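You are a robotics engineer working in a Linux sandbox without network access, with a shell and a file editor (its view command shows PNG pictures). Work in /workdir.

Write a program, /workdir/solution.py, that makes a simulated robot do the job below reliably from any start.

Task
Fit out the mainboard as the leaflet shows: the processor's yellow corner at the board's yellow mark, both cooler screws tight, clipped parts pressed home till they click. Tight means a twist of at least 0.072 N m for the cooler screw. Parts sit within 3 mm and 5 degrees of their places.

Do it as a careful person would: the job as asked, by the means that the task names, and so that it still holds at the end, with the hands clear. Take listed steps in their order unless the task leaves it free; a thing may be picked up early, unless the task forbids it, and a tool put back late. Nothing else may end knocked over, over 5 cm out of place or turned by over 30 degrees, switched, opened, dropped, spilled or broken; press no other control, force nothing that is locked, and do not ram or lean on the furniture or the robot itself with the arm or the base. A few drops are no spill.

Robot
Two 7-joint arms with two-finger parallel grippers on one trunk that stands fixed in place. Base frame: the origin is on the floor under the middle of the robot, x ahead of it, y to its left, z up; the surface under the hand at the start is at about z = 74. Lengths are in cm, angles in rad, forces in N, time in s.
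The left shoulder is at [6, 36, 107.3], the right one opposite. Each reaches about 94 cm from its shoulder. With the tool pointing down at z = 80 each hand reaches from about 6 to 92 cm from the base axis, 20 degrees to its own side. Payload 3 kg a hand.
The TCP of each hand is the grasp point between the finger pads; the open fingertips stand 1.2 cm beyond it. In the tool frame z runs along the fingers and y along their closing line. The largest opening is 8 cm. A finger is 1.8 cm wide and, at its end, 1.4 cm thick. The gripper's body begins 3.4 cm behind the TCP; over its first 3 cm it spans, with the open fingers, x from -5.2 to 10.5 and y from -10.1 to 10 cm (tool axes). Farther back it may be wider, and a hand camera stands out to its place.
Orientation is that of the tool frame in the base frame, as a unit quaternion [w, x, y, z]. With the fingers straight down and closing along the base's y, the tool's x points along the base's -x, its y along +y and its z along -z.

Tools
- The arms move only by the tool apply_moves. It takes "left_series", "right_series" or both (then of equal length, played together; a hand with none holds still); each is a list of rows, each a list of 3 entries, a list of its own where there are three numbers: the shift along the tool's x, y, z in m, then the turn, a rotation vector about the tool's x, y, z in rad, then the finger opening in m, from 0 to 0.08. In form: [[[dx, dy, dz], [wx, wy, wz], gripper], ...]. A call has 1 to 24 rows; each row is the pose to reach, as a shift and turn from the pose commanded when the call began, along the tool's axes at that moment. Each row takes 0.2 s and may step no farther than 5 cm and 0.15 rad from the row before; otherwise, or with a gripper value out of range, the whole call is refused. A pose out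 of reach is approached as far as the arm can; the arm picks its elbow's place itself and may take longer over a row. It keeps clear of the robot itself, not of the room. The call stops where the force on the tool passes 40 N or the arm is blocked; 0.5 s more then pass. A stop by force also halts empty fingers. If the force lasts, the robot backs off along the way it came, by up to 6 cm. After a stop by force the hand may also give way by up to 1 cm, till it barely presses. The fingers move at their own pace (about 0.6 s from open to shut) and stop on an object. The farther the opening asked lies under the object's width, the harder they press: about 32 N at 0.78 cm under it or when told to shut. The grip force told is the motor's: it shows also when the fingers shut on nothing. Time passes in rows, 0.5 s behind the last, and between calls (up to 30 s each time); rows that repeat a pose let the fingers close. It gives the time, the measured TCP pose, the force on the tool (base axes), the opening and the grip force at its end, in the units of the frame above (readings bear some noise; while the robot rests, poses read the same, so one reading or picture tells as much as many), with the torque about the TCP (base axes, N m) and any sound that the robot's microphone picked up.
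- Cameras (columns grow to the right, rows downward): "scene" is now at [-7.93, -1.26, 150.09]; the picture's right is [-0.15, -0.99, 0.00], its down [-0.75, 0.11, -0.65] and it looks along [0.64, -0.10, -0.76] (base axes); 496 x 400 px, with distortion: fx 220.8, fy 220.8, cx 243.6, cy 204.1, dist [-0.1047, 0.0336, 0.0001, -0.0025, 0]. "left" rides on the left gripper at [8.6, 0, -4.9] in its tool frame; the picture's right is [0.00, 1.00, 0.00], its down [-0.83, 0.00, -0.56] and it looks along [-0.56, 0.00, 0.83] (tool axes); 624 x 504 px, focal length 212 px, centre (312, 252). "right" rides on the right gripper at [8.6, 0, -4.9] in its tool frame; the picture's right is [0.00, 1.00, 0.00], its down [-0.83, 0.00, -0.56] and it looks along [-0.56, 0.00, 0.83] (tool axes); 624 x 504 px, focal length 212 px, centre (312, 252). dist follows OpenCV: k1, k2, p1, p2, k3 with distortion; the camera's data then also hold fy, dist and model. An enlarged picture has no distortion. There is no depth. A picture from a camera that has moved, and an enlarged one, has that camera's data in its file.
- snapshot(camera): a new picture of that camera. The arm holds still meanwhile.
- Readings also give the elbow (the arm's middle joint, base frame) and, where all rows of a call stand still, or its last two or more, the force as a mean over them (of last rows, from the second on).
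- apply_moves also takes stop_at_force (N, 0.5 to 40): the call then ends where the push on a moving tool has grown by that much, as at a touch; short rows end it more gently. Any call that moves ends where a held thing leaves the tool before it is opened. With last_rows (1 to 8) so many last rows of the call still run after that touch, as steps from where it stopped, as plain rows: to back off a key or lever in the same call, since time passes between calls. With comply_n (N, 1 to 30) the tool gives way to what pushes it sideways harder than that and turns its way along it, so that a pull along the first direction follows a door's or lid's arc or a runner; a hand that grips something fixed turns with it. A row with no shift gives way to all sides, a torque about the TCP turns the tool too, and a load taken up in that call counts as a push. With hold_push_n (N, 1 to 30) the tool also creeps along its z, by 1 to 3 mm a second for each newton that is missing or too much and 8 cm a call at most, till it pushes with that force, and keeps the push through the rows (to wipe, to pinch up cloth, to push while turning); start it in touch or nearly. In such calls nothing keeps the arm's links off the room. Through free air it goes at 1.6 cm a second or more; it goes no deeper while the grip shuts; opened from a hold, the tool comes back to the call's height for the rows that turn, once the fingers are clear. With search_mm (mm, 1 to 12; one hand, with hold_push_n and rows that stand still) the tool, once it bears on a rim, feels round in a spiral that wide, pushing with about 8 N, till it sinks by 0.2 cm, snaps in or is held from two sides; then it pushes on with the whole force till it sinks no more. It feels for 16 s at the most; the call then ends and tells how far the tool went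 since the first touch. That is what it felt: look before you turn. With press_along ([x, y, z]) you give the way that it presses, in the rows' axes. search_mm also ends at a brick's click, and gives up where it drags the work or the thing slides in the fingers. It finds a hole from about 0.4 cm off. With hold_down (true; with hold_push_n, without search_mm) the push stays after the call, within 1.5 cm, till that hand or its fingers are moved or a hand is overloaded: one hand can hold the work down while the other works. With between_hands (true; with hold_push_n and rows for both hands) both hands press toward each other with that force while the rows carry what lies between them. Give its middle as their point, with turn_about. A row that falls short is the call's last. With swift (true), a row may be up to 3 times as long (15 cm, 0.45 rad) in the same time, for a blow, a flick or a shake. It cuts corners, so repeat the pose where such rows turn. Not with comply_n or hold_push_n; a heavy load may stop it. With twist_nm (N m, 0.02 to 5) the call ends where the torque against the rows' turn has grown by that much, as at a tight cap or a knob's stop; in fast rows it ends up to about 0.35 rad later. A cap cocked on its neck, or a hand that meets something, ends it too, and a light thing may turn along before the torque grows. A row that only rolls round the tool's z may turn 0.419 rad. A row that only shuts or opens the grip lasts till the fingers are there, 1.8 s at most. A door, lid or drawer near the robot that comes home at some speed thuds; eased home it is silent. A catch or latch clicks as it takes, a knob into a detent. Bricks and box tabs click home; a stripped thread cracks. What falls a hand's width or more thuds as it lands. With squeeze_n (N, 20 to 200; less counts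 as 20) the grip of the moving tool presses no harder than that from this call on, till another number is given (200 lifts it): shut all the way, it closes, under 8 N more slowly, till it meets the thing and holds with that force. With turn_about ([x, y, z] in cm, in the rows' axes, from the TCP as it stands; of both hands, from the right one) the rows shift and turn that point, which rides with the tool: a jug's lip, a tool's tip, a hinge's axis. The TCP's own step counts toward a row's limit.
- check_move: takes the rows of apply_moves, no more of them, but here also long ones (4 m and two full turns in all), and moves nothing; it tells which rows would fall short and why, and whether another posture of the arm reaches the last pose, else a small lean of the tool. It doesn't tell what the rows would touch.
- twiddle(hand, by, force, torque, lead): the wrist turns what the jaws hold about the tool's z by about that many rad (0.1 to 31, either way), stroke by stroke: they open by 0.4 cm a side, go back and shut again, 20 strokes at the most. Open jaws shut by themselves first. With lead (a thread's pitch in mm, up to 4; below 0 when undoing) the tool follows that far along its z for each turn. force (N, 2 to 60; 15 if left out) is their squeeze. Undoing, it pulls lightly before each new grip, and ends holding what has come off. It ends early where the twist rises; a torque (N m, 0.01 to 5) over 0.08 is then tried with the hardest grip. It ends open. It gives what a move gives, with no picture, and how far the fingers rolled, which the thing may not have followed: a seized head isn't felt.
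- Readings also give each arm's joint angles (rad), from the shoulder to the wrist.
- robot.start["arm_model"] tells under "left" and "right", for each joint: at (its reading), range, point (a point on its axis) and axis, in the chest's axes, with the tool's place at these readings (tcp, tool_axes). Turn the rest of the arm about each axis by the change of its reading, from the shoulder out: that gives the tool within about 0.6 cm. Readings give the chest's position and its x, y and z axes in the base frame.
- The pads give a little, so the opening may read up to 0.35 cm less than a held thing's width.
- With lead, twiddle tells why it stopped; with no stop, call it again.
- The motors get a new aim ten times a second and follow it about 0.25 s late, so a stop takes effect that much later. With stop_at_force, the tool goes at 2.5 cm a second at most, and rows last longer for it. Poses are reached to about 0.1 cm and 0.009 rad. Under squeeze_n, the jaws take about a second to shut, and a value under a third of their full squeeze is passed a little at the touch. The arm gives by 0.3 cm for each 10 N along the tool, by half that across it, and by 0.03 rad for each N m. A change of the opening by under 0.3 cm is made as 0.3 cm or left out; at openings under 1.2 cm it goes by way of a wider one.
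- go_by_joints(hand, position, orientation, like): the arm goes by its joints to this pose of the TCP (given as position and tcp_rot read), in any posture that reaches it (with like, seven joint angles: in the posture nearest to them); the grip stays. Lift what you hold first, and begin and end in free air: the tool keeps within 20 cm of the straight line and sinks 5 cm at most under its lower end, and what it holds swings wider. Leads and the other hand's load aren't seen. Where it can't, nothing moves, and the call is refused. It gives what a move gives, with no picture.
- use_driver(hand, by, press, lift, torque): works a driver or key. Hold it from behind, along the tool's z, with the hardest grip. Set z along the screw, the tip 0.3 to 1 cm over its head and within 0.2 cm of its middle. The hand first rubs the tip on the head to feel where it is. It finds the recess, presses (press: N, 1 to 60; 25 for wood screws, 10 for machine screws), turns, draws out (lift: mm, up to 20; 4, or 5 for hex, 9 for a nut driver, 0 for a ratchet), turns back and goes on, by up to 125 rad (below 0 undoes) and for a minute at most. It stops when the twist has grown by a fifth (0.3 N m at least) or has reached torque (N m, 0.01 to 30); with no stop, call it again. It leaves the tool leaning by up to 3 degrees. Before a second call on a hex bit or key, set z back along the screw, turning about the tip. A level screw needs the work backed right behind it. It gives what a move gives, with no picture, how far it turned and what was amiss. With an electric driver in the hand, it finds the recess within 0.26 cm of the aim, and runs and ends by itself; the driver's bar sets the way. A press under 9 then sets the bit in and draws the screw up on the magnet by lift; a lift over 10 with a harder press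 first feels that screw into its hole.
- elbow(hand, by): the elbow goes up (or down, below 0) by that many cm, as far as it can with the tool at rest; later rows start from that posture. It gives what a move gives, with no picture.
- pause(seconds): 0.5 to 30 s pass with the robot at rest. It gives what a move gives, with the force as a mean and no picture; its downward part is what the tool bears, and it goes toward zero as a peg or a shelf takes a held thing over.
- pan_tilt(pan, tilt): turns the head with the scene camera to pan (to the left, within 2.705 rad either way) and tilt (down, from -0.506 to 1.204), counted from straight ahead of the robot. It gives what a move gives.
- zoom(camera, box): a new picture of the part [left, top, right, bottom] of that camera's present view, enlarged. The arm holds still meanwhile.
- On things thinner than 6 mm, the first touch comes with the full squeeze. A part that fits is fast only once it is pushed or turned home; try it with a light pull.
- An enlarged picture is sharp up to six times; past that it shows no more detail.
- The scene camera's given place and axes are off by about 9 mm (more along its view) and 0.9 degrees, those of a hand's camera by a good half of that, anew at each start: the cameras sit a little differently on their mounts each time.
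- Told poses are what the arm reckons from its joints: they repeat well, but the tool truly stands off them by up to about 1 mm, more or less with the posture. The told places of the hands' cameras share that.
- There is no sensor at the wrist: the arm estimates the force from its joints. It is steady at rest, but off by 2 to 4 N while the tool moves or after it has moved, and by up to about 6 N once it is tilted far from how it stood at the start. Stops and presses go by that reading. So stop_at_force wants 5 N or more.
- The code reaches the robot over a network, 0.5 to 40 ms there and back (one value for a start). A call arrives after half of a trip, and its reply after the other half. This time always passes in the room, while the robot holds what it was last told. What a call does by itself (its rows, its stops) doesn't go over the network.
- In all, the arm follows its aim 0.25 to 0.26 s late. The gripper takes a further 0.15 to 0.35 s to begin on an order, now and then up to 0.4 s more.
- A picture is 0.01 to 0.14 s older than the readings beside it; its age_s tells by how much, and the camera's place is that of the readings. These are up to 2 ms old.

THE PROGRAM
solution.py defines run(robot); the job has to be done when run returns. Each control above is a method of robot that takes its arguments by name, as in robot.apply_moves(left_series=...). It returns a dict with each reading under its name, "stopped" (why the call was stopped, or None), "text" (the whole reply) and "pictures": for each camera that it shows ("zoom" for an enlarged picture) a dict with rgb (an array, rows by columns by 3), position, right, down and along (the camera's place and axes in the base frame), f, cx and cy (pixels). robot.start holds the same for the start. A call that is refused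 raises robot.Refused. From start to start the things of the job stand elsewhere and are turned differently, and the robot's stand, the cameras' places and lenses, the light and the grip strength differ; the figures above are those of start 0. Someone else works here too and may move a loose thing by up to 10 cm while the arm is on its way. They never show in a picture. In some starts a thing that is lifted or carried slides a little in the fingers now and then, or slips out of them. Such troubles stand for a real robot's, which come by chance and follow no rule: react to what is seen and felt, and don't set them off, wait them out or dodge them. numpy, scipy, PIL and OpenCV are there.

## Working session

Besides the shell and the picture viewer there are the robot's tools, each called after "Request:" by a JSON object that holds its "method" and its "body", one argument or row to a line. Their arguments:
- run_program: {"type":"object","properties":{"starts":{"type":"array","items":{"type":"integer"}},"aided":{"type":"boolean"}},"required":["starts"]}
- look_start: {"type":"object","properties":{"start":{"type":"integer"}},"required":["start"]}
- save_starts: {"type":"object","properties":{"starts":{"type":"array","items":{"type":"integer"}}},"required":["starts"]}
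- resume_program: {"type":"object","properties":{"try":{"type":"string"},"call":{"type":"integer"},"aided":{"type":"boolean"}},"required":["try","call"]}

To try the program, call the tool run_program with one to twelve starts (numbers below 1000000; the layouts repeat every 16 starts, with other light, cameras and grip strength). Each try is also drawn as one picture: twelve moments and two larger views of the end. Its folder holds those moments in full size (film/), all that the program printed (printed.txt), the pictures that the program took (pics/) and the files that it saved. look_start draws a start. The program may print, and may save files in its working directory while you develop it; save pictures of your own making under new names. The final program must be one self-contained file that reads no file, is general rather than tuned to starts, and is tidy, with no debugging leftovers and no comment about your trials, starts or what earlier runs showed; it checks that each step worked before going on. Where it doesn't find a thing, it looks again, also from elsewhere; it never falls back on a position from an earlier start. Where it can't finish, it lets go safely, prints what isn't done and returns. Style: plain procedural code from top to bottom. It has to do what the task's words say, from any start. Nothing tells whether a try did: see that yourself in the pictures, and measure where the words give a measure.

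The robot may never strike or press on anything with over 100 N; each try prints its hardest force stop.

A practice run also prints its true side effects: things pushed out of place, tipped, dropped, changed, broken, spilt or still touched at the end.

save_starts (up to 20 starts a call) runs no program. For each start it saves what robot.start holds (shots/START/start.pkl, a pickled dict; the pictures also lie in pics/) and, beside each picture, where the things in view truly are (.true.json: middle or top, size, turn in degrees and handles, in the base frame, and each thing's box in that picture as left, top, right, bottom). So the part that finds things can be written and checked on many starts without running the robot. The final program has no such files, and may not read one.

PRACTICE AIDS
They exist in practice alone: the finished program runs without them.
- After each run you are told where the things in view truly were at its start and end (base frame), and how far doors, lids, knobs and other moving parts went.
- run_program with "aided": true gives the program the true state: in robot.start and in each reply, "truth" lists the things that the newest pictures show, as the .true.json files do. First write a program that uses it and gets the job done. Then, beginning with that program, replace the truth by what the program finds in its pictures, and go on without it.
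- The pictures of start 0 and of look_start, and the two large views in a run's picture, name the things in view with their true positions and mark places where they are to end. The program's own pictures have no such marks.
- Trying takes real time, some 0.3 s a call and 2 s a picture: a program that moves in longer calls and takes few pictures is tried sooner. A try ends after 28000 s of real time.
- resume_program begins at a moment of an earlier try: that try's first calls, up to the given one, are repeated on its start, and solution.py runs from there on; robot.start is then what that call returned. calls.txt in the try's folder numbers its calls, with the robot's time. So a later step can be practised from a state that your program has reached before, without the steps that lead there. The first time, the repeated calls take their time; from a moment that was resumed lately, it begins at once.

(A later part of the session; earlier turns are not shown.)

```bash
cd /workdir; cat src/d_see.py src/e_look.py
```

```text
# ---------------------------------------------------------------- pictures

def as_view(hand, picture):
    return SimpleNamespace(hand=hand, tool=tool(hand), width=width(hand), rgb=picture["rgb"], f=picture["f"],
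                           centre=np.array([picture["cx"], picture["cy"]]), maps=[],
                           open=np.ones(picture["rgb"].shape[:2], np.uint8))


def camera(view):
    """The camera's pose; its z looks ahead."""
    return view.tool @ S.mount[view.hand]


def pixels(view, local):
    """The pixels of points that are given in the camera's frame."""
    return view.centre + view.f * local[..., :2] / np.maximum(local[..., 2:], 0.5)


def project(view, points):
    return pixels(view, apply(inverse(camera(view)), points))


def in_picture(view, spots, margin=0):
    return ((spots >= margin) & (spots < np.array(view.rgb.shape[1::-1]) - margin)).all(-1)


def on_level(view, spots, z):
    """Where the pixels' rays meet the height z."""
    eye = camera(view)
    rays = np.append((spots - view.centre) / view.f, np.ones(spots.shape[:-1] + (1,)), -1) @ eye[:3, :3].T
    return eye[:3, 3] + rays * ((z - eye[2, 3]) / np.minimum(rays[..., 2], -0.05))[..., None]


def sharpness(view, point):
    """Pixels to a cm at this point."""
    return view.f / max(apply(inverse(camera(view)), point)[2], 3)


def step_up(value, edge, softness):
    return np.clip((value - edge) / softness + 0.5, 0, 1)


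def colour_maps(view):
    """A pyramid of maps: how much each pixel looks like each of the COLOURS, and its edge's direction."""
    if not view.maps:
        image = cv2.GaussianBlur(view.rgb.astype(np.float32), (0, 0), 0.8) * S.balance[view.hand]
        red, green, blue = cv2.split(image)
        a, b, value = red - (green + blue) / 2, (green - blue) * 0.866, image.max(2)
        saturation, hue = np.hypot(a, b) / (value + 10), np.degrees(np.arctan2(b, a))
        plain = 1 - step_up(saturation, 0.2, 0.12)
        value = value / np.percentile(value[plain >= np.percentile(plain, 70)], 65)
        across, down = cv2.Sobel(image, -1, 1, 0) / 8, cv2.Sobel(image, -1, 0, 1) / 8
        slope = np.sqrt((across ** 2 + down ** 2).mean(2)) + 1e-3
        weight = slope / (slope ** 2 + 9) / np.sqrt(slope ** 2 + 9)
        maps = [(1 - step_up(np.abs((hue - h + 180) % 360 - 180), 9 if abs(h) < 50 else 20, 8))
                * step_up(saturation, 0.22, 0.14) for h in HUES.values()]
        for name in ("orange", "gold"):
            maps[COLOURS.index(name)] *= step_up(saturation, 0.45, 0.15)
        for name in ("brown", "wood"):
            maps[COLOURS.index(name)] *= 1 - step_up(saturation, 0.55, 0.15)
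        maps += [plain * (1 - step_up(value, 0.68, 0.3)), plain * step_up(value, 1.17, 0.25),
                 plain * step_up(value, 1.12, 0.25), 0.5 * plain,
                 plain * step_up(cv2.GaussianBlur(slope, (0, 0), 2), 2.5, 3),
                 weight * (across ** 2 - down ** 2).mean(2), weight * 2 * (across * down).mean(2)]
        level = np.dstack(maps).astype(np.float32)
        for k in range(6):
            scaled = level.copy()
            scaled[..., -2:] /= np.linalg.norm(level[..., -2:], axis=2, keepdims=True) + 0.7 / 1.6 ** k
            view.maps.append(scaled.astype(np.float16))
            level = cv2.pyrDown(level)
    return view.maps


def cells(image, spots):
    spots = spots.astype(int)
    return spots[..., 1].clip(0, image.shape[0] - 1), spots[..., 0].clip(0, image.shape[1] - 1)


def look_up(view, level, spots, channel):
    maps = colour_maps(view)[level]
    return maps[(*cells(maps, spots / 2 ** level + 0.5 * (level > 0)), channel)] * view.open[cells(view.open, spots)]


def likeness(name, views, poses, blur):
    """How well the thing's colours and edges agree with the pictures in each of the poses, from 0 to 2."""
    model = model_of(name)
    sums = np.zeros((len(poses), 4))
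    for view in views:
        local = inverse(camera(view)) @ poses
        middles = local[:, :3, :3] @ model.middle + local[:, :3, 3]
        reach = model.radius * view.f / np.maximum(middles[:, 2:], 3)
        shown = in_picture(view, pixels(view, middles), -0.5 * reach) & (middles[:, 2] > 3)
        if not shown.any():
            continue
        level = int(np.clip(np.round(np.log2(blur * view.f / np.median(middles[shown, 2]))), 0, 5))
        sights = (np.einsum("ni,nij->nj", -middles, local[:, :3, :3]) @ SIGHTS.T).argmax(1)
        for sight in np.unique(sights[shown]):
            these = np.flatnonzero(shown & (sights == sight))
            axes, origin = local[these, :3, :3].transpose(0, 2, 1), local[these, None, :3, 3]
            edges, faces = (points[:70 if len(poses) > 3000 else None] for points in model.sketch[sight])
            spots = pixels(view, model.face[faces] @ axes + origin)
            seen = in_picture(view, spots)
            sums[these, 0] += (look_up(view, level, spots, model.colour[faces]) * seen).sum(1) / max(len(faces), 1)
            sums[these, 1] += seen.sum(1) / max(len(faces), 1)
            points = model.edge[edges] @ axes + origin
            spots = pixels(view, points)
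            u, v = np.moveaxis(pixels(view, points + 0.01 * model.tangent[edges] @ axes) - spots, -1, 0)
            seen = in_picture(view, spots)
            agree = (v * v - u * u) * look_up(view, level, spots, -2) - 2 * u * v * look_up(view, level, spots, -1)
            sums[these, 2] += (agree / (u * u + v * v + 1e-9) * seen).mean(1)
            sums[these, 3] += seen.mean(1)
    return sums[:, 0] / np.maximum(sums[:, 1], 0.8) + sums[:, 2] / np.maximum(sums[:, 3], 0.8)


LEVEL = np.array([1, 1, 0, 0, 0, 1])  # the freedom of a thing that rests on the table
FREE = np.ones(6)


def jiggled(name, poses, count, blur, freedom):
    """For each pose, itself and others near it."""
    model = model_of(name)
    steps = S.random.normal(size=(len(poses), count, 6)) * freedom * np.repeat([blur, 1.3 * blur / model.radius], 3)
    steps[:, 0] = 0
    turns = Rotation.from_rotvec(steps[..., 3:].reshape(-1, 3)).as_matrix()
    result = np.repeat(poses[:, None], count, 1)
    middles = result[..., :3, :3] @ model.middle + result[..., :3, 3] + steps[..., :3]
    result[..., :3, :3] = turns.reshape(len(poses), count, 3, 3) @ result[..., :3, :3]
    result[..., :3, 3] = middles - result[..., :3, :3] @ model.middle
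    return result


def relief(name):
    """Two maps of the height of all other things, a mm to a cell: with their outlines drawn in, and drawn out."""
    corners = [apply(pose, CORNERS * half) for pose, half in zip(*obstacles(name))]
    maps = np.full((2, 1200, 1600), TABLE, np.float32)
    for heights, rank in zip(maps, (4, 7)):
        for top, k in sorted((np.sort(points[:, 2])[rank], k) for k, points in enumerate(corners)):
            if TABLE < top < TABLE + 8:
                cv2.fillConvexPoly(heights, cv2.convexHull(np.int32(corners[k][:, 1::-1] * 10 + [800, 0])), top)
    return cv2.erode(cv2.dilate(maps[0], np.ones((3, 3))), np.ones((7, 7))), cv2.dilate(maps[1], np.ones((3, 3)))


def clearance(name, poses, heights):
    """How far the thing in each pose is above a map of heights."""
    edge = model_of(name).edge
    points = edge[::len(edge) // 120] @ poses[:, :3, :3].transpose(0, 2, 1) + poses[:, None, :3, 3]
    return (points[..., 2] - heights[cells(heights, points[..., 1::-1] * 10 + [800, 0])]).min(1)


def misfit(name, poses, maps):
    """How far the thing in each pose would be sunk into the things under it, or float above them."""
    sunk, afloat = -clearance(name, poses, maps[0]), clearance(name, poses, maps[1])
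    return np.clip(np.maximum(sunk - 0.15, afloat - 0.25), 0, 1)


def best_distinct(name, poses, scores, count, gap):
    """The indices of the best poses that differ from each other."""
    model = model_of(name)
    marks = (model.middle + np.diag(model.half)) @ poses[:, :3, :3].transpose(0, 2, 1) + poses[:, None, :3, 3]
    left, chosen = np.argsort(-scores)[:2000], []
    while len(left) and len(chosen) < count:
        chosen.append(left[0])
        left = left[np.linalg.norm(marks[left] - marks[left[0]], axis=2).max(1) > gap]
    return chosen


def climb(name, views, poses, blurs, freedom=LEVEL, count=24, maps=None):
    """Improves the best of the guessed poses at ever finer blur; gives poses and scores, best first.

    With maps of the relief, the thing has to rest on that.
    """
    def rated(poses, blur):
        return likeness(name, views, poses, blur) - (misfit(name, poses, maps) if maps else 0)

    scores = rated(poses, blurs[0])
    for blur in blurs:
        poses = poses[best_distinct(name, poses, scores, count, 2.5 * blur)]
        for scale in (1, 0.7, 0.5, 0.35):
            near = jiggled(name, poses, 6 + 6 * int(np.count_nonzero(freedom)), blur * scale, freedom)
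            scores = rated(near.reshape(-1, 4, 4), blur).reshape(near.shape[:2])
            poses, scores = near[np.arange(len(near)), scores.argmax(1)], scores.max(1)
        count = max(4, count // 2)
    order = best_distinct(name, poses, scores, count, 2.5 * blurs[-1])
    return poses[order], scores[order]


def swung(postures, yaws):
    """For each of the yaws, one of the postures, taken at random and turned about the vertical."""
    turns = np.tile(np.eye(4), (len(yaws), 1, 1))
    turns[:, :3, :3] = Rotation.from_euler("z", yaws[:, None]).as_matrix()
    return turns @ np.array(postures)[S.random.integers(len(postures), size=len(yaws))]


def guesses(name, views, postures, count, near, radius):
    """Random poses near a point that put a coloured point of the thing on a pixel of that colour."""
    model = model_of(name)
    poses = []
    for colour in np.unique(model.colour):
        spots = []
        for view in views:
            weights = colour_maps(view)[1][..., colour] * view.open[::2, ::2]
            rows_, columns = np.nonzero(weights > 0.4)
            spots.append(np.column_stack([columns, rows_]) * 2.0 + 0.5)
        spots = [s[np.hypot(*(on_level(view, s, TABLE + 1)[:, :2] - near[:2]).T) < radius]
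                 for view, s in zip(views, spots)]
        share = count / len(np.unique(model.colour)) / max(1, sum(map(len, spots)))
        for view, found in zip(views, spots):
            number = int(share * len(found))
            if number:
                turned = swung(postures, S.random.uniform(0, 2 * np.pi, number))
                points = S.random.choice(model.face[model.colour == colour], number)
                points = np.einsum("nij,nj->ni", turned[:, :3, :3], points) + turned[:, :3, 3]
                turned[:, :2, 3] += (on_level(view, S.random.choice(found, number), points[:, 2]) - points)[:, :2]
                poses.append(turned)
    return np.concatenate(poses) if poses else np.zeros((0, 4, 4))


def find_edges(image, spots, normals, reach):
    """The offset of the nearest clear edge along each normal, in pixels, and its contrast."""
    offsets = np.arange(-reach - 1, reach + 1.01, 0.5)
    profile = 0
    for sideways in (-1.5, 0, 1.5):
        grid = (spots + sideways * normals[:, ::-1] * [1, -1])[:, None] + offsets[:, None] * normals[:, None] - 0.5
        profile = profile + cv2.remap(image, grid.astype(np.float32), None, cv2.INTER_LINEAR,
                                      borderMode=cv2.BORDER_REPLICATE) / 3
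    slope = np.linalg.norm(profile[:, 2:] - profile[:, :-2], axis=-1)
    before, middle, after = slope[:, :-2], slope[:, 1:-1], slope[:, 2:]
    peaks = middle * (middle >= before) * (middle > after)
    best = np.arange(len(spots)), (np.sqrt(peaks) * np.exp(-1.4 * (offsets[2:-2] / reach) ** 2)).argmax(1)
    bend = np.minimum(before - 2 * middle + after, -1e-6)
    return offsets[2:-2][best[1]] + np.clip(0.25 * (before - after) / bend, -0.5, 0.5)[best], peaks[best]


def placed(boxes, pose):
    return pose @ boxes[0], boxes[1]


def joined(*groups):
    return np.concatenate([g[0] for g in groups]), np.concatenate([g[1] for g in groups])


def fingers_in(view):
    poses, halves = hand_boxes(view.width)
    return view.tool @ poses[:7], halves[:7]


def refine(name, views, pose, prior, spread, pivot, others=None, reach=0.15):
    """Fits the thing's edges to the pictures. Gives the pose and the share of its edges that were found.

    The pose may leave the prior by about the spread, along and about the pivot's axes.
    """
    model = model_of(name)
    images = [cv2.GaussianBlur(view.rgb.astype(np.float32), (0, 0), 0.8) for view in views]
    seen = []
    for view in views:
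        eye = camera(view)[:3, 3]
        chosen = np.flatnonzero(visible_edges(model, apply(inverse(pose), eye), model.cores))
        points = apply(pose, model.edge[chosen])
        clear = in_picture(view, project(view, points), 6) & (points[:, 2] > TABLE - 0.1)
        hiding = fingers_in(view)
        seen.append(chosen[clear & ~covered(points, eye, joined(hiding, others) if others else hiding)])
    if sum(map(len, seen)) < 20:
        return pose, 0.0
    for stage in reach * np.array([1, 0.7, 0.5, 0.35, 0.25, 0.25]):
        slopes, misses, weights, limits = [], [], [], []
        for view, image, chosen in zip(views, images, seen):
            if len(chosen) == 0:
                continue
            points = apply(pose, model.edge[chosen])
            spots = project(view, points)
            along = unit(project(view, apply(pose, model.edge[chosen] + 0.01 * model.tangent[chosen])) - spots)
            normals = along[:, ::-1] * [1, -1]
            scale = sharpness(view, points.mean(0))
            span = np.ceil(max(2.5, stage * scale) * 2) / 2
            offsets, contrast = find_edges(image, spots, normals, span)
            slope = np.column_stack([((project(view, points + 0.001 * axis) - spots) * normals).sum(1) * 1000
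                                     for axis in pivot[:3, :3].T])
            slopes.append(np.hstack([slope, np.cross(apply(inverse(pivot), points), slope)]))
            misses.append(offsets)
            weights.append(np.minimum(contrast / 10, 1) * (contrast > 2.2))
            limits.append(np.tile([span / 4, max(1.2, 0.025 * scale)], (len(chosen), 1)))
        slopes, misses, weights, limits = map(np.concatenate, (slopes, misses, weights, limits))
        away = six_of(inverse(pivot) @ pose @ inverse(prior) @ pivot)
        firmness = np.diag(max(10, len(misses) / 25) / np.square(spread))
        step = np.zeros(6)
        for _ in range(8):
            weighted = slopes.T * weights / (1 + ((misses - slopes @ step) / limits[:, 0]) ** 2)
            step = np.linalg.solve(weighted @ slopes + firmness, weighted @ misses - firmness @ away)
        pose = pivot @ nudge(step) @ inverse(pivot) @ pose
    found = (np.abs(misses - slopes @ step) < limits[:, 1]) & (weights > 0)
    ways = np.abs(model.tangent[np.concatenate(seen)]).argmax(1)
    return pose, float(np.average(found, weights=np.bincount(ways)[ways] ** -0.5))  # a rare direction tells more


# ---------------------------------------------------------------- the board's dots

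def gold_dots(view, board):
    """The pixels of small yellow spots."""
    red, green, blue = cv2.split(view.rgb.astype(np.float32))
    yellow = (red + green) / 2 - blue
    size = max(0.058 * sharpness(view, on_level(view, np.array(view.rgb.shape[1::-1]) / 2, board[2, 3])), 0.9)
    peak = cv2.GaussianBlur(yellow, (0, 0), size) - cv2.GaussianBlur(yellow, (0, 0), 2.2 * size)
    v, u = np.nonzero((peak == cv2.dilate(peak, np.ones((int(2 * size) * 2 + 1,) * 2))) & (peak > 3))
    inner = in_picture(view, np.column_stack([u, v]), 3 * size + 2)
    u, v = u[inner], v[inner]
    du, dv = (peak[v, u + 1] - peak[v, u - 1]) / 2, (peak[v + 1, u] - peak[v - 1, u]) / 2
    uu, vv = peak[v, u + 1] + peak[v, u - 1] - 2 * peak[v, u], peak[v + 1, u] + peak[v - 1, u] - 2 * peak[v, u]
    uv = (peak[v + 1, u + 1] + peak[v - 1, u - 1] - peak[v + 1, u - 1] - peak[v - 1, u + 1]) / 4
    bend = uu * vv - uv * uv
    spots = np.column_stack([u - (vv * du - uv * dv) / (bend + 1e-9), v - (uu * dv - uv * du) / (bend + 1e-9)])
    return spots[bend > 0.15 * (uu + vv) ** 2] + 0.5


def match_dots(view, board, doubt):
    """Pairs the picture's dots with the board's, if the board is within doubt cm of this pose.

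    Gives the board's pose as this picture shows it, and the paired dots and pixels; or None.
    """
    spots = gold_dots(view, board)
    found = apply(inverse(board), on_level(view, spots, board[2, 3]))[:, :2]
    spots, found = (a[(np.abs(found) < 12 + doubt).all(1)] for a in (spots, found))
    if len(spots) < 7:
        return None
    best, middle, bins = 0, found.mean(0), np.arange(-doubt, doubt + 0.05, 0.05)
    for scale in 1 + 0.01 * np.arange(-int(3 * doubt), int(3 * doubt) + 1):
        for angle in 0.7 * np.arange(-int(3 * doubt), int(3 * doubt) + 1):
            moved = middle + scale * (found - middle) @ turn("z", angle)[:2, :2].T
            offsets = (DOTS[None, :, :2] - moved[:, None]).reshape(-1, 2)
            votes = np.histogram2d(*offsets[(np.abs(offsets) < doubt).all(1)].T, bins=[bins, bins])[0]
            votes = cv2.GaussianBlur(votes, (0, 0), 1.2, borderType=cv2.BORDER_CONSTANT)
            if votes.max() > best:
                best, aligned = votes.max(), moved + bins[list(np.unravel_index(votes.argmax(), votes.shape))] + 0.025
    if not best:
        return None
    gaps, nearest = cKDTree(DOTS[:, :2]).query(aligned)
    paired, six = gaps < 0.15, np.zeros(6)
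    pivot, scale = board @ shift(*middle), sharpness(view, apply(board, [*middle, 0]))
    spread = doubt * np.array([0.5, 0.5, 0.3, 0.006, 0.006, 0.02])

    def moved_board(six):
        return pivot @ nudge(six) @ inverse(pivot) @ board

    def misses(six):
        seen = project(view, apply(moved_board(six), DOTS[nearest[paired]]))
        return np.append((seen - spots[paired]) / (0.01 * scale), six / spread)

    for gate in (0.1, 0.06, 0.04):
        if paired.sum() < 7:
            return None
        six = least_squares(misses, six, loss="soft_l1", x_scale=spread).x
        gaps, nearest = cKDTree(project(view, apply(moved_board(six), DOTS))).query(spots)
        paired = gaps < gate * scale
    if paired.sum() < max(7, 0.25 * len(spots)):
        return None
    return moved_board(six), DOTS[nearest[paired]], spots[paired]


def calibrate(matches, board):
    """Finds how each camera sits on its hand from the dots in several views. Gives the board's pose."""
    spread = np.concatenate([[0.7] * 3, [0.015] * 3] * 2 + [[3, 3, 0.05, 0.0005, 0.0005, 0.2]]
                            + [[0.025] * 3 + [0.001] * 3] * len(matches))

    def misses(unknown):
        sixes = unknown.reshape(-1, 6)
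        result = [unknown / spread]
        for (view, dots, spots), slack in zip(matches, sixes[3:]):
            eye = camera(view) @ nudge(sixes[HANDS.index(view.hand)]) @ nudge(slack)
            result.append((pixels(view, apply(inverse(eye) @ board @ nudge(sixes[2]), dots)) - spots).ravel() / 0.4)
        return np.concatenate(result)

    sixes = least_squares(misses, 0 * spread, x_scale=spread).x.reshape(-1, 6)
    S.mount = {hand: S.mount[hand] @ nudge(six) for hand, six in zip(HANDS, sixes)}
    return board @ nudge(sixes[2])

# ---------------------------------------------------------------- looking

def photograph(hand, target, half):
    """An enlarged picture that shows half cm all round the target."""
    rest()
    plain = S.plain[hand]
    size = np.array(plain.rgb.shape[1::-1])
    local = apply(inverse(tool(hand) @ S.mount[hand]), target)
    span = size * np.clip(half * plain.f * np.linalg.norm(local) / max(local[2], 1) ** 2 / size[1], 1 / 14, 0.499)
    middle = np.clip(pixels(plain, local), span, size - span)
    reply = call("zoom", camera=hand, box=np.round(np.append(middle - span, middle + span)).astype(int).tolist())
    return as_view(hand, reply["pictures"]["zoom"])


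def view_pose(hand, target, distance, yaw, lean, ahead):
    """The tool's pose whose camera sees the target from this distance, ahead degrees off the tool's z."""
    rotation = turn("z", yaw) @ turn("y", -lean) @ DOWN
    eye = target - distance * apply(rotation @ turn("y", -ahead), [0, 0, 1])
    return shift(*(eye - apply(rotation, S.mount[hand][:3, 3]))) @ rotation


def view_poses(hand, target, distance, around, lean):
    """Poses in reach that see the target, turned by about around degrees from the usual one; the best first."""
    options = [(abs(more) / 40 + abs(leaning - lean) / 20 + abs(ahead - 18) / 18 + 4 * (farther - 1),
                view_pose(hand, target, distance * farther, outward(hand, target) + around + more, leaning, ahead))
               for more in (0, -25, 25, -50, 50, -80, 80) for leaning in {lean, 0, 15, 30}
               for ahead in (4, 18, 32) for farther in (1, 1.3, 1.7)]
    poses = np.array([pose for _, pose in sorted(options, key=lambda option: option[0])])
    angles, room = postures(hand, poses)
    return poses[(room > 0.15) & (gaps(poses, carried(hand), obstacles()) > 2) & (arm_gaps(hand, angles) > 1)]


def look_at(target, distance, half, around=0, lean=0, hands=HANDS):
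    """Looks at the target with the nearest hand that is free and gets there."""
    for hand in sorted(hands, key=lambda hand: np.linalg.norm(shoulder(hand) - target)):
        for pose in [] if S.held[hand] else view_poses(hand, target, distance, around * side_of(hand), lean)[:4]:
            try:
                travel(hand, pose)
                return photograph(hand, target, half)
            except NoWay:
                continue
    raise NoWay("no camera can be brought near")


def start_up(robot):
    S.robot, S.reading, S.models, S.things = robot, robot.start, {}, {}
    S.sounds, S.seats, S.lost, S.tight, S.tried, S.doubt = "", {}, {}, [], [], False
    S.random, S.in_stand = np.random.default_rng(0), IN_STAND
    S.arms, S.chest = robot.start["arm_model"], shift(*robot.start["chest position"])
    S.chest[:3, :3] = np.transpose(robot.start["chest axes"])
    S.opening, S.held = dict.fromkeys(HANDS, 8.0), dict.fromkeys(HANDS)
    S.aim, S.resting, S.mount = {hand: tool(hand) for hand in HANDS}, True, {}
    S.balance = {hand: np.ones(3, np.float32) for hand in HANDS}
    S.plain = {hand: as_view(hand, robot.start["pictures"][hand]) for hand in HANDS}
    for hand in HANDS:
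        picture = robot.start["pictures"][hand]
        told = shift(*picture["position"])
        told[:3, :3] = Rotation.from_matrix(np.transpose([picture[k] for k in ("right", "down", "along")])).as_matrix()
        S.mount[hand] = inverse(tool(hand)) @ told
```

```bash
cd /workdir; cat src/f_find.py src/f_locate.py
```

```text
# ---------------------------------------------------------------- finding the things

UPRIGHT_CARD = shift(z=TABLE + 0.6)
POSTURES = {  # how each thing may rest, apart from its place and its turn about the vertical
    "board": [shift(z=TABLE + 1.6)],
    "leaflet": [shift(z=TABLE + 0.4) @ turn("y", 30)],
    "processor": [shift(z=TABLE + 1.5)],
    "driver": [shift(z=TABLE + 0.65)],
    "screw": [shift(z=TABLE + 0.17) @ turn("y", 75)],
    "memory": [UPRIGHT_CARD],
    "network card": [UPRIGHT_CARD],
    "video card": [UPRIGHT_CARD] + [shift(z=TABLE + 0.4 + 1.9 * np.sin(np.radians(abs(lean)))) @ turn("x", lean)
                                    for lean in (25, 50, 70, 90, 90, 90)],
}
ON_TABLE = {"screw": POSTURES["screw"], "video card": [shift(z=TABLE + 1.97) @ turn("x", 90)], "memory": [],
            "network card": []}  # how a thing is laid on the bare table, if not upright
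IN_HOLDER = {"memory 1": flat(-1, -10.4, 0.6, -90), "memory 2": flat(-1, -6, 0.6, -90),
             "network card": shift(-1.4, 0.64, 0.6), "video card": shift(-2.4, 8.66, 0.6)}
IN_STAND = shift(4.2, 0, 0.65)
CARDS, SCREWS = tuple(IN_HOLDER), ("screw 1", "screw 2")


def middle_of(name):
    return apply(S.things[name], model_of(name).middle)


def balance_white(views):
    """Takes the table for grey."""
    for hand in HANDS:
        colours = np.concatenate([view.rgb[::6, ::6].reshape(-1, 3) for view in views if view.hand == hand]) + 1.0
        S.balance[hand] = (1 / np.median(colours / colours.mean(1, keepdims=True), 0)).astype(np.float32)


def table_edge(views):
    """The x at which the table begins."""
    xs = np.arange(15, 60, 0.25)
    points = np.stack(np.broadcast_arrays(xs[:, None], np.arange(-55, 56, 2), TABLE), -1)
    rises = []
    for view in views:
        near, far = (project(view, points + [dx, 0, 0]) for dx in (-1.5, 1.5))
        grey = np.log(view.rgb.mean(2) + 5)
        rise = grey[cells(grey, far)] - grey[cells(grey, near)]
        rises.append(np.where(in_picture(view, near) & in_picture(view, far), rise.clip(-0.3, 0.3), np.nan))
    rises = np.hstack(rises)
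    return xs[(np.nansum(rises, 1) / (np.isfinite(rises).sum(1) + 10)).argmax()]


def blanked(views, names):
    """The views with the floor, the fingers and the named things wiped out."""
    copies = []
    for view in views:
        spots = np.stack(np.meshgrid(*map(np.arange, view.rgb.shape[1::-1])), -1)[::4, ::4]
        mask = (on_level(view, spots, TABLE)[..., 0] > S.table_edge - 1).astype(np.uint8)
        mask = cv2.resize(mask, view.rgb.shape[1::-1])
        for pose, half in zip(*joined(fingers_in(view), *[boxes_of(name) for name in names if name in S.things])):
            corners = project(view, apply(pose, CORNERS * (half + 0.15))).clip(-5000, 5000)
            cv2.fillConvexPoly(mask, cv2.convexHull(corners.astype(np.int32)), 0)
        copies.append(SimpleNamespace(**{**vars(view), "open": mask}))
    return copies


def blurs_for(name, views, point, coarsest):
    finest = max(0.8 / max(sharpness(view, point) for view in views), 0.012 * model_of(name).radius)
    return np.geomspace(max(coarsest, finest), finest, 4)


def resting(name, pose, height=TABLE):
    """The pose with the thing's middle over the origin and its lowest point at this height."""
    model = model_of(name)
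    return shift(*-apply(pose, model.middle)[:2], height - apply(pose, model.edge)[:, 2].min()) @ pose


def tumbled(name, last):
    """Postures in which a thing may have landed: as it last was or on any side, aslant, on top of things."""
    sides = [np.eye(4), turn("x", 180), turn("x", 90), turn("x", -90), turn("y", 90), turn("y", -90)]
    depths = np.repeat(model_of(name).half[::-1], 2)
    sides = [side for side, depth in zip(sides, depths) if depth < 2.1 * depths.min()]
    sides = POSTURES["screw"] if name in SCREWS else sides + [last] * (len(sides) // 2)
    return [resting(name, spin(S.random.normal(size=3) * S.random.choice([0, 0.1, 0.25])) @ sides[k % len(sides)],
                    TABLE + S.random.choice([0, 0, 1.6, 1.6, 2.3, S.random.uniform(0, 5.5)])) for k in range(300)]


def search(name, views, near=(60, 0), radius=100.0, count=24):
    """Looks near a point for a thing that rests as usual. Gives poses and scores, best first."""
    poses = guesses(name, views, POSTURES.get(name.rstrip(" 12"), [shift(z=TABLE)]), 6000, near, radius)
    if name == "leaflet":
        poses = poses[(poses[:, 1, 1] > 0.7) & (poses[:, 0, 3] > near[0] - 22)]  # it faces the robot
    if not len(poses):
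        return poses, np.zeros(0)
    blurs = blurs_for(name, views, poses[:, :3, 3].mean(0), 0.14 * model_of(name).radius)
    return climb(name, views, poses, blurs, count=count)


def search_fallen(name, views, near, radius, last):
    """Looks near a point for a thing that may have landed anyhow. Gives poses, best first."""
    model, maps, postures = model_of(name), relief(name), tumbled(name, last)
    colours = set(model.colour) & set(range(len(HUES)))
    views = blanked(views, [other for other in known("board") if colours & set(model_of(other).colour)])
    below = np.vstack([swung(postures, S.random.uniform(0, 2 * np.pi, 20000)),
                       swung([resting(name, last)], S.random.normal(0, 0.3, 10000))])
    below[:, :2, 3] += near[:2] + S.random.normal(size=(len(below), 2)) * S.random.uniform(0.5, 5, (len(below), 1))
    below[:, 2, 3] -= clearance(name, below, maps[0])
    poses = guesses(name, views, postures, 100000, near, radius)
    poses = np.vstack([below, S.random.permutation(poses[misfit(name, poses, maps) < 0.3])[:40000]])
    return climb(name, views, poses, blurs_for(name, views, near, 0.14 * model.radius), FREE, 64, maps)[0]


def known(*left_out):
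    return [name for name in S.things if name not in left_out and name not in [h[0] for h in S.held.values() if h]]


def find_holder(views):
    """Finds the card holder by the memory sticks in it, and takes the cards to stand in their places."""
    sticks = search("memory", blanked(views, known()), count=64)[0]
    poses = np.concatenate([sticks @ inverse(IN_HOLDER[name]) for name in ("memory 1", "memory 2")])
    scores = likeness("holder", views, poses, 0.3)
    for name in ("memory 1", "memory 2"):
        scores += likeness(name, views, poses @ IN_HOLDER[name], 0.3)
    S.things["holder"] = climb("holder", views, poses[[scores.argmax()]], [0.2, 0.1])[0][0]
    for name in ("memory 1", "memory 2", "network card"):
        S.things[name] = S.things["holder"] @ IN_HOLDER[name]


def specks(views):
    """The places of small things that lie on the bare table, the clearest first."""
    found = []
    for view in blanked(views, known()):
        grey = np.log(cv2.GaussianBlur(view.rgb.astype(np.float32).mean(2), (0, 0), 0.8) + 8)
        rough = np.abs(grey - cv2.GaussianBlur(grey, (0, 0), 3)).clip(0, 0.15)
        speck = (cv2.GaussianBlur(rough, (0, 0), 4) - 1.7 * cv2.GaussianBlur(rough * view.open, (0, 0), 12))
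        speck *= cv2.erode(view.open, np.ones((9, 9)), borderValue=0)
        v, u = np.nonzero((speck == cv2.dilate(speck, np.ones((15, 15)))) & (speck > 0.004))
        found += zip(speck[v, u], on_level(view, np.column_stack([u, v]), TABLE + 0.4))
    places = []
    for _, place in sorted(found, key=lambda pair: -pair[0]):
        if S.table_edge + 2.5 < place[0] < 100 and all(np.linalg.norm(place - other) > 2 for other in places):
            places.append(place)
    return places


def take_stock(views):
    """Gives each thing the place where it most likely is."""
    for name in ("stand", "holder", "leaflet", "video card", "block", "rest", "frame", "low sink", "tall sink",
                 "drive sink", "chipset sink", "fan", "cooler"):
        if name == "holder":
            find_holder(views)
            continue
        region = {"video card": lambda: (middle_of("holder"), 28),
                  "leaflet": lambda: (middle_of("board") + [35, 0, 0], 28)}.get(name, tuple)()
        poses, scores = search(name, blanked(views, known(name, "holder" if name == "video card" else "")), *region)
        print(name, np.round(scores[:3], 2), show(poses[0]))  #dbg
        if not len(poses):
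            raise Trouble(f"the {name} is not to be seen")
        S.things[name] = poses[0]
        if name == "stand":
            poses = np.array([poses[0], poses[0] @ turn("z", 180)])
            S.things[name] = poses[likeness("driver", views, poses @ IN_STAND, 0.4).argmax()]
            S.things["driver"] = S.things[name] @ IN_STAND
    S.things["processor"] = raised(S.things["rest"], 1.5)


def renew(name, views):
    """Notes the thing's new place if the views show it to have moved; tells whether they do."""
    old, radius = S.things[name], model_of(name).radius
    alike = [other for other in known(name) if other[:-1] == name[:-1]]
    poses = search(name, blanked(views, ["board"] + alike), middle_of(name), 12 + radius)[0]
    if not len(poses):
        return False
    new = poses[0] @ turn("z", 180 * (name == "stand" and apart(old, poses[0])[1] > 90))
    if np.diff(likeness(name, views, np.array([old, new]), 0.05 * radius)) < 0.35:
        return False
    print("moved", name, show(old), show(new))  #dbg
    S.things[name] = new
    return True


def renew_stock():
    """Surveys the table for loose things that have moved. Gives the views."""
    views = survey()
    for name in known("board", "leaflet", *SCREWS, *S.seats):
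        renew(name, views)
    S.doubt = False
    return views


def survey():
    """Pictures of the whole table from high up."""
    views = []
    for hand, y, xs in (("right", -40, (32, 50, 66)), ("left", 36, (32, 50, 66)), ("left", 0, (66, 50, 32))):
        for x in xs:
            travel(hand, shift(x + 8.6, y, 108) @ turn("y", -15 if x > 60 else 0) @ DOWN)
            views.append(as_view(hand, call("zoom", camera=hand, box=[156, 30, 468, 282])["pictures"]["zoom"]))
            keep("survey", views[-1])  #dbg
    return views


def find_board_and_mounts(board):
    """Looks at the board from several sides with each camera."""
    matches = []
    for hand in HANDS[::-1]:
        for around, lean in ((0, 0), (-60, 20), (-120, 0), (-30, -25)):
            view = look_at(board[:3, 3], 20, 8, around, lean, [hand])
            match = match_dots(view, board, 1.5)
            print(hand, around, lean, match and (show(match[0]), len(match[1])), joints(hand))  #dbg
            keep("board", view)  #dbg
            if match:
                matches.append((view, *match[1:]))
    if min(sum(view.hand == hand for view, _, _ in matches) for hand in HANDS) < 2:
        raise Trouble("the board's dots are not to be seen")
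    return calibrate(matches, board)


def fit(name, views, pose, doubt, freedom=LEVEL):
    """Fits a thing that is within about doubt cm of the pose to close views. Gives its pose and its match."""
    model = model_of(name)
    blurs = blurs_for(name, views, apply(pose, model.middle), doubt)
    starts = climb(name, views, jiggled(name, pose[None], 300, doubt, freedom)[0], blurs, freedom, count=8)[0][:3]
    spread = np.where(freedom, np.repeat([0.5, 0.5 / model.radius], 3), [0.02, 0.02, 0.04, 0.002, 0.002, 0.002])
    others = obstacles(name, "holder") if S.things else None
    fits = [refine(name, views, start, start, spread, shift(*apply(start, model.middle)), others, 3 * blurs[-1])
            for start in [pose, *starts]]
    return max(fits, key=lambda found: found[1] + 0.06 * (found is fits[0]))


def in_sight(name, view, pose):
    """Whether enough of a thing in this pose would show in the picture to tell."""
    model, eye = model_of(name), camera(view)[:3, 3]
    points = apply(pose, model.edge[visible_edges(model, apply(inverse(pose), eye), model.cores)])
    return covered(points, eye, joined(fingers_in(view), obstacles(name, "holder"))).mean() < 0.65


def clear_match(name):
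    """The share of its edges that shows a thing to be where it was fitted."""
    return 0.58 if name in SCREWS + CARDS + ("driver",) else 0.72


def yellow_corner(view, pose, match):
    """The processor's pose, turned so that the yellow corner is at its -x, -y; a poor match if that does not show."""
    image = cv2.GaussianBlur(view.rgb.astype(np.float32), (0, 0), 2) * S.balance[view.hand]
    poses = [pose @ turn("z", 90 * k) for k in range(4)]
    red, green, blue = image[cells(image, project(view, [apply(p, [-1.25, -1.25, 0.44]) for p in poses]))].T
    yellow = (np.minimum(red, green) - blue) / (red + 10)
    print("yellow", yellow)  #dbg
    return poses[yellow.argmax()], match if yellow.max() > np.sort(yellow)[-2] + 0.15 else min(match, 0.4)


def put(name, pose):
    """Notes where a thing is. The board takes the parts on it along."""
    if name in SCREWS and abs(pose[2, 2]) < 0.9:
        pose = pose @ turn("z", np.degrees(np.arctan2(-pose[2, 1], -pose[2, 0])))  # its x points down
    if name == "frame" and pose[2, 2] < 0:
        pose = pose @ shift(z=0.7) @ turn("x", 180)  # it looks the same from both sides
    S.things[name] = pose
    if name == "board":
        S.things.update({part: pose @ seat for part, seat in S.seats.items()})


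def levelled(pose):
    return flat(*pose[:3, 3], heading(pose))


def inspect(name, pose, level=True):
    """Looks from close by whether the thing is near this pose. Gives the pose that fits best and its match.

    If the thing is thought to rest level, one picture may do.
    """
    model = model_of(name)
    target, views, found, match = apply(pose, model.middle), [], pose, 0
    if name == "board":
        match = match_dots(look_at(target, 20, 9), pose, 1.5)
        return (levelled(match[0]), 1) if match else (pose, 0)
    for around, lean, freedom in ((0, 0, LEVEL if level else FREE), (-70, 20, FREE)):
        try:
            views.append(look_at(target, 11 + model.radius, 1.2 * model.radius + 2, around, lean))
        except NoWay:
            break
        guess = pose
        if name in SCREWS and pose[2, 2] < 0.9 and level:
            guess = [*search(name, blanked(views, known(name)), target, 2.5)[0], pose][0]
        found, match = fit(name, views, guess, 0.1 if name in SCREWS else 0.4, freedom)
        keep(name, views[-1], pose=found)  #dbg
        print("inspect", name, show(pose), show(found), round(match, 2), likeness(name, views, found[None], 0.05))  #dbg
        match = min(match, likeness(name, views, found[None], 0.05)[0])
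        if name == "processor" and found[2, 2] > 0.3:
            found, match = yellow_corner(views[-1], found, match)
        if match < 0.25 or match > clear_match(name) and level and name != "video card":
            break
    return found, match


def candidates(name, views, near, radius):
    """The poses near a point at which the views suggest the thing to rest as usual, the likeliest first."""
    if name not in SCREWS:
        carriers = {"processor": "rest", "driver": "stand"}.get(name, "holder" if name in CARDS else None)
        poses, scores = search(name, blanked(views, known(name, carriers)), near, radius)
        return list(poses[scores > 0.55][:3])
    lying = [shift(*place[:2]) @ shift(-0.65) @ POSTURES["screw"][0] for place in specks(views)]
    standing = [S.things["block"] @ shift(x, 0, 0.8) for x in (-1.8, 1.8)]
    return [pose for pose in lying[:3] + standing + lying[3:10] if np.linalg.norm(pose[:2, 3] - near[:2]) < radius]


def near_seats(name, near, radius):
    """The poses near a point in which the part would lie if it had fallen onto a seat for its kind."""
    seats = [S.things["board"] @ PARTS[other].seats[0] for other in PARTS if other[:-1] == name[:-1]]
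    return [raised(seat, 0.2 * PARTS[name].clips) for seat in seats if np.linalg.norm(seat[:2, 3] - near[:2]) < radius]


def is_other(name, pose):
    """Whether this is where the other thing of the same kind is."""
    return any(np.linalg.norm(apply(pose, model_of(name).middle) - middle_of(other)) < 1.2
               for other in known(name) if other[:-1] == name[:-1])


def look_for(name, views, near, radius, last):
    """Inspects the places that the views suggest. Gives the best pose and its match."""
    usual, fallen, best = candidates(name, views, near, radius), [], (None, 0)
    poses = usual
    if last is not None and name != "board":
        usual += near_seats(name, near, radius)
        fallen = list(search_fallen(name, views, near, radius, last)[:6])
        scores = likeness(name, views, np.array(usual + fallen), 0.04 * model_of(name).radius)
        scores[:len(usual)] += 0.3 if name in SCREWS else 0.1
        poses = [(usual + fallen)[k] for k in np.argsort(-scores)]
    for pose in [pose for pose in poses if not is_other(name, pose)][:8 if name in SCREWS else 4]:
        S.things[name], level = pose, any(pose is other for other in usual)
        found, match = inspect(name, pose, level)
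        del S.things[name]
        match -= 0 if level else misfit(name, found[None], relief(name))[0]
        if match > best[1] and not is_other(name, found):
            best = found, match
        if best[1] > max(clear_match(name), 0.68):
            break
    return best


def look_round(point, radius):
    """Views from up to three sides of all that lies round a point."""
    views, turned = [], S.random.uniform(-20, 20)
    for around, lean in ((0, 0), (-70, 20), (-40, -20)):
        try:
            views.append(look_at(point, 16 + radius, radius, turned + around, lean))
            keep("wide", views[-1])  #dbg
        except NoWay:
            continue
    return views


def locate(name):
    """Measures where a thing is. If it is not where it was, looks round that place and then everywhere."""
    if name in S.things:
        pose, match = inspect(name, S.things[name], S.things[name][2, 2] > 0.999 or name in SCREWS + CARDS)
        if match > clear_match(name):
            return put(name, pose)
        S.lost[name] = S.things.pop(name)
        renew_stock()
    last, size = S.lost.get(name), model_of(name).radius
    near = middle_of("block") if last is None else np.append(apply(last, model_of(name).middle)[:2], TABLE + 1)
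    for radius in ([] if last is None else [10 + size]) + [100]:
        views = look_round(near, radius) if radius < 100 else renew_stock()
        pose, match = look_for(name, views, near, radius, last)
        if match > 0.85 * clear_match(name):
            S.lost.pop(name, None)
            return put(name, pose)
    raise Trouble(f"the {name} is not to be seen")


def prepare():
    """Finds all things, and how the cameras sit on the hands."""
    S.things = {}
    views = survey()
    balance_white(views)
    S.table_edge = table_edge(views)
    boards = search("board", blanked(views, []))[0]
    if not len(boards):
        raise Trouble("the board is not to be seen")
    S.things["board"] = boards[0]
    take_stock(views)
    S.things = {"board": find_board_and_mounts(S.things["board"])}
    take_stock(views)
    S.survey = views  #dbg
    checkpoint("stock")  #dbg
    for pose in candidates(SCREWS[0], views, middle_of("block"), 35):
        missing = [name for name in SCREWS if name not in S.things]
        if missing and not is_other(missing[0], pose):
            pose, match = inspect(missing[0], pose)
            if match > clear_match(missing[0]) and not is_other(missing[0], pose):
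                put(missing[0], pose)
```

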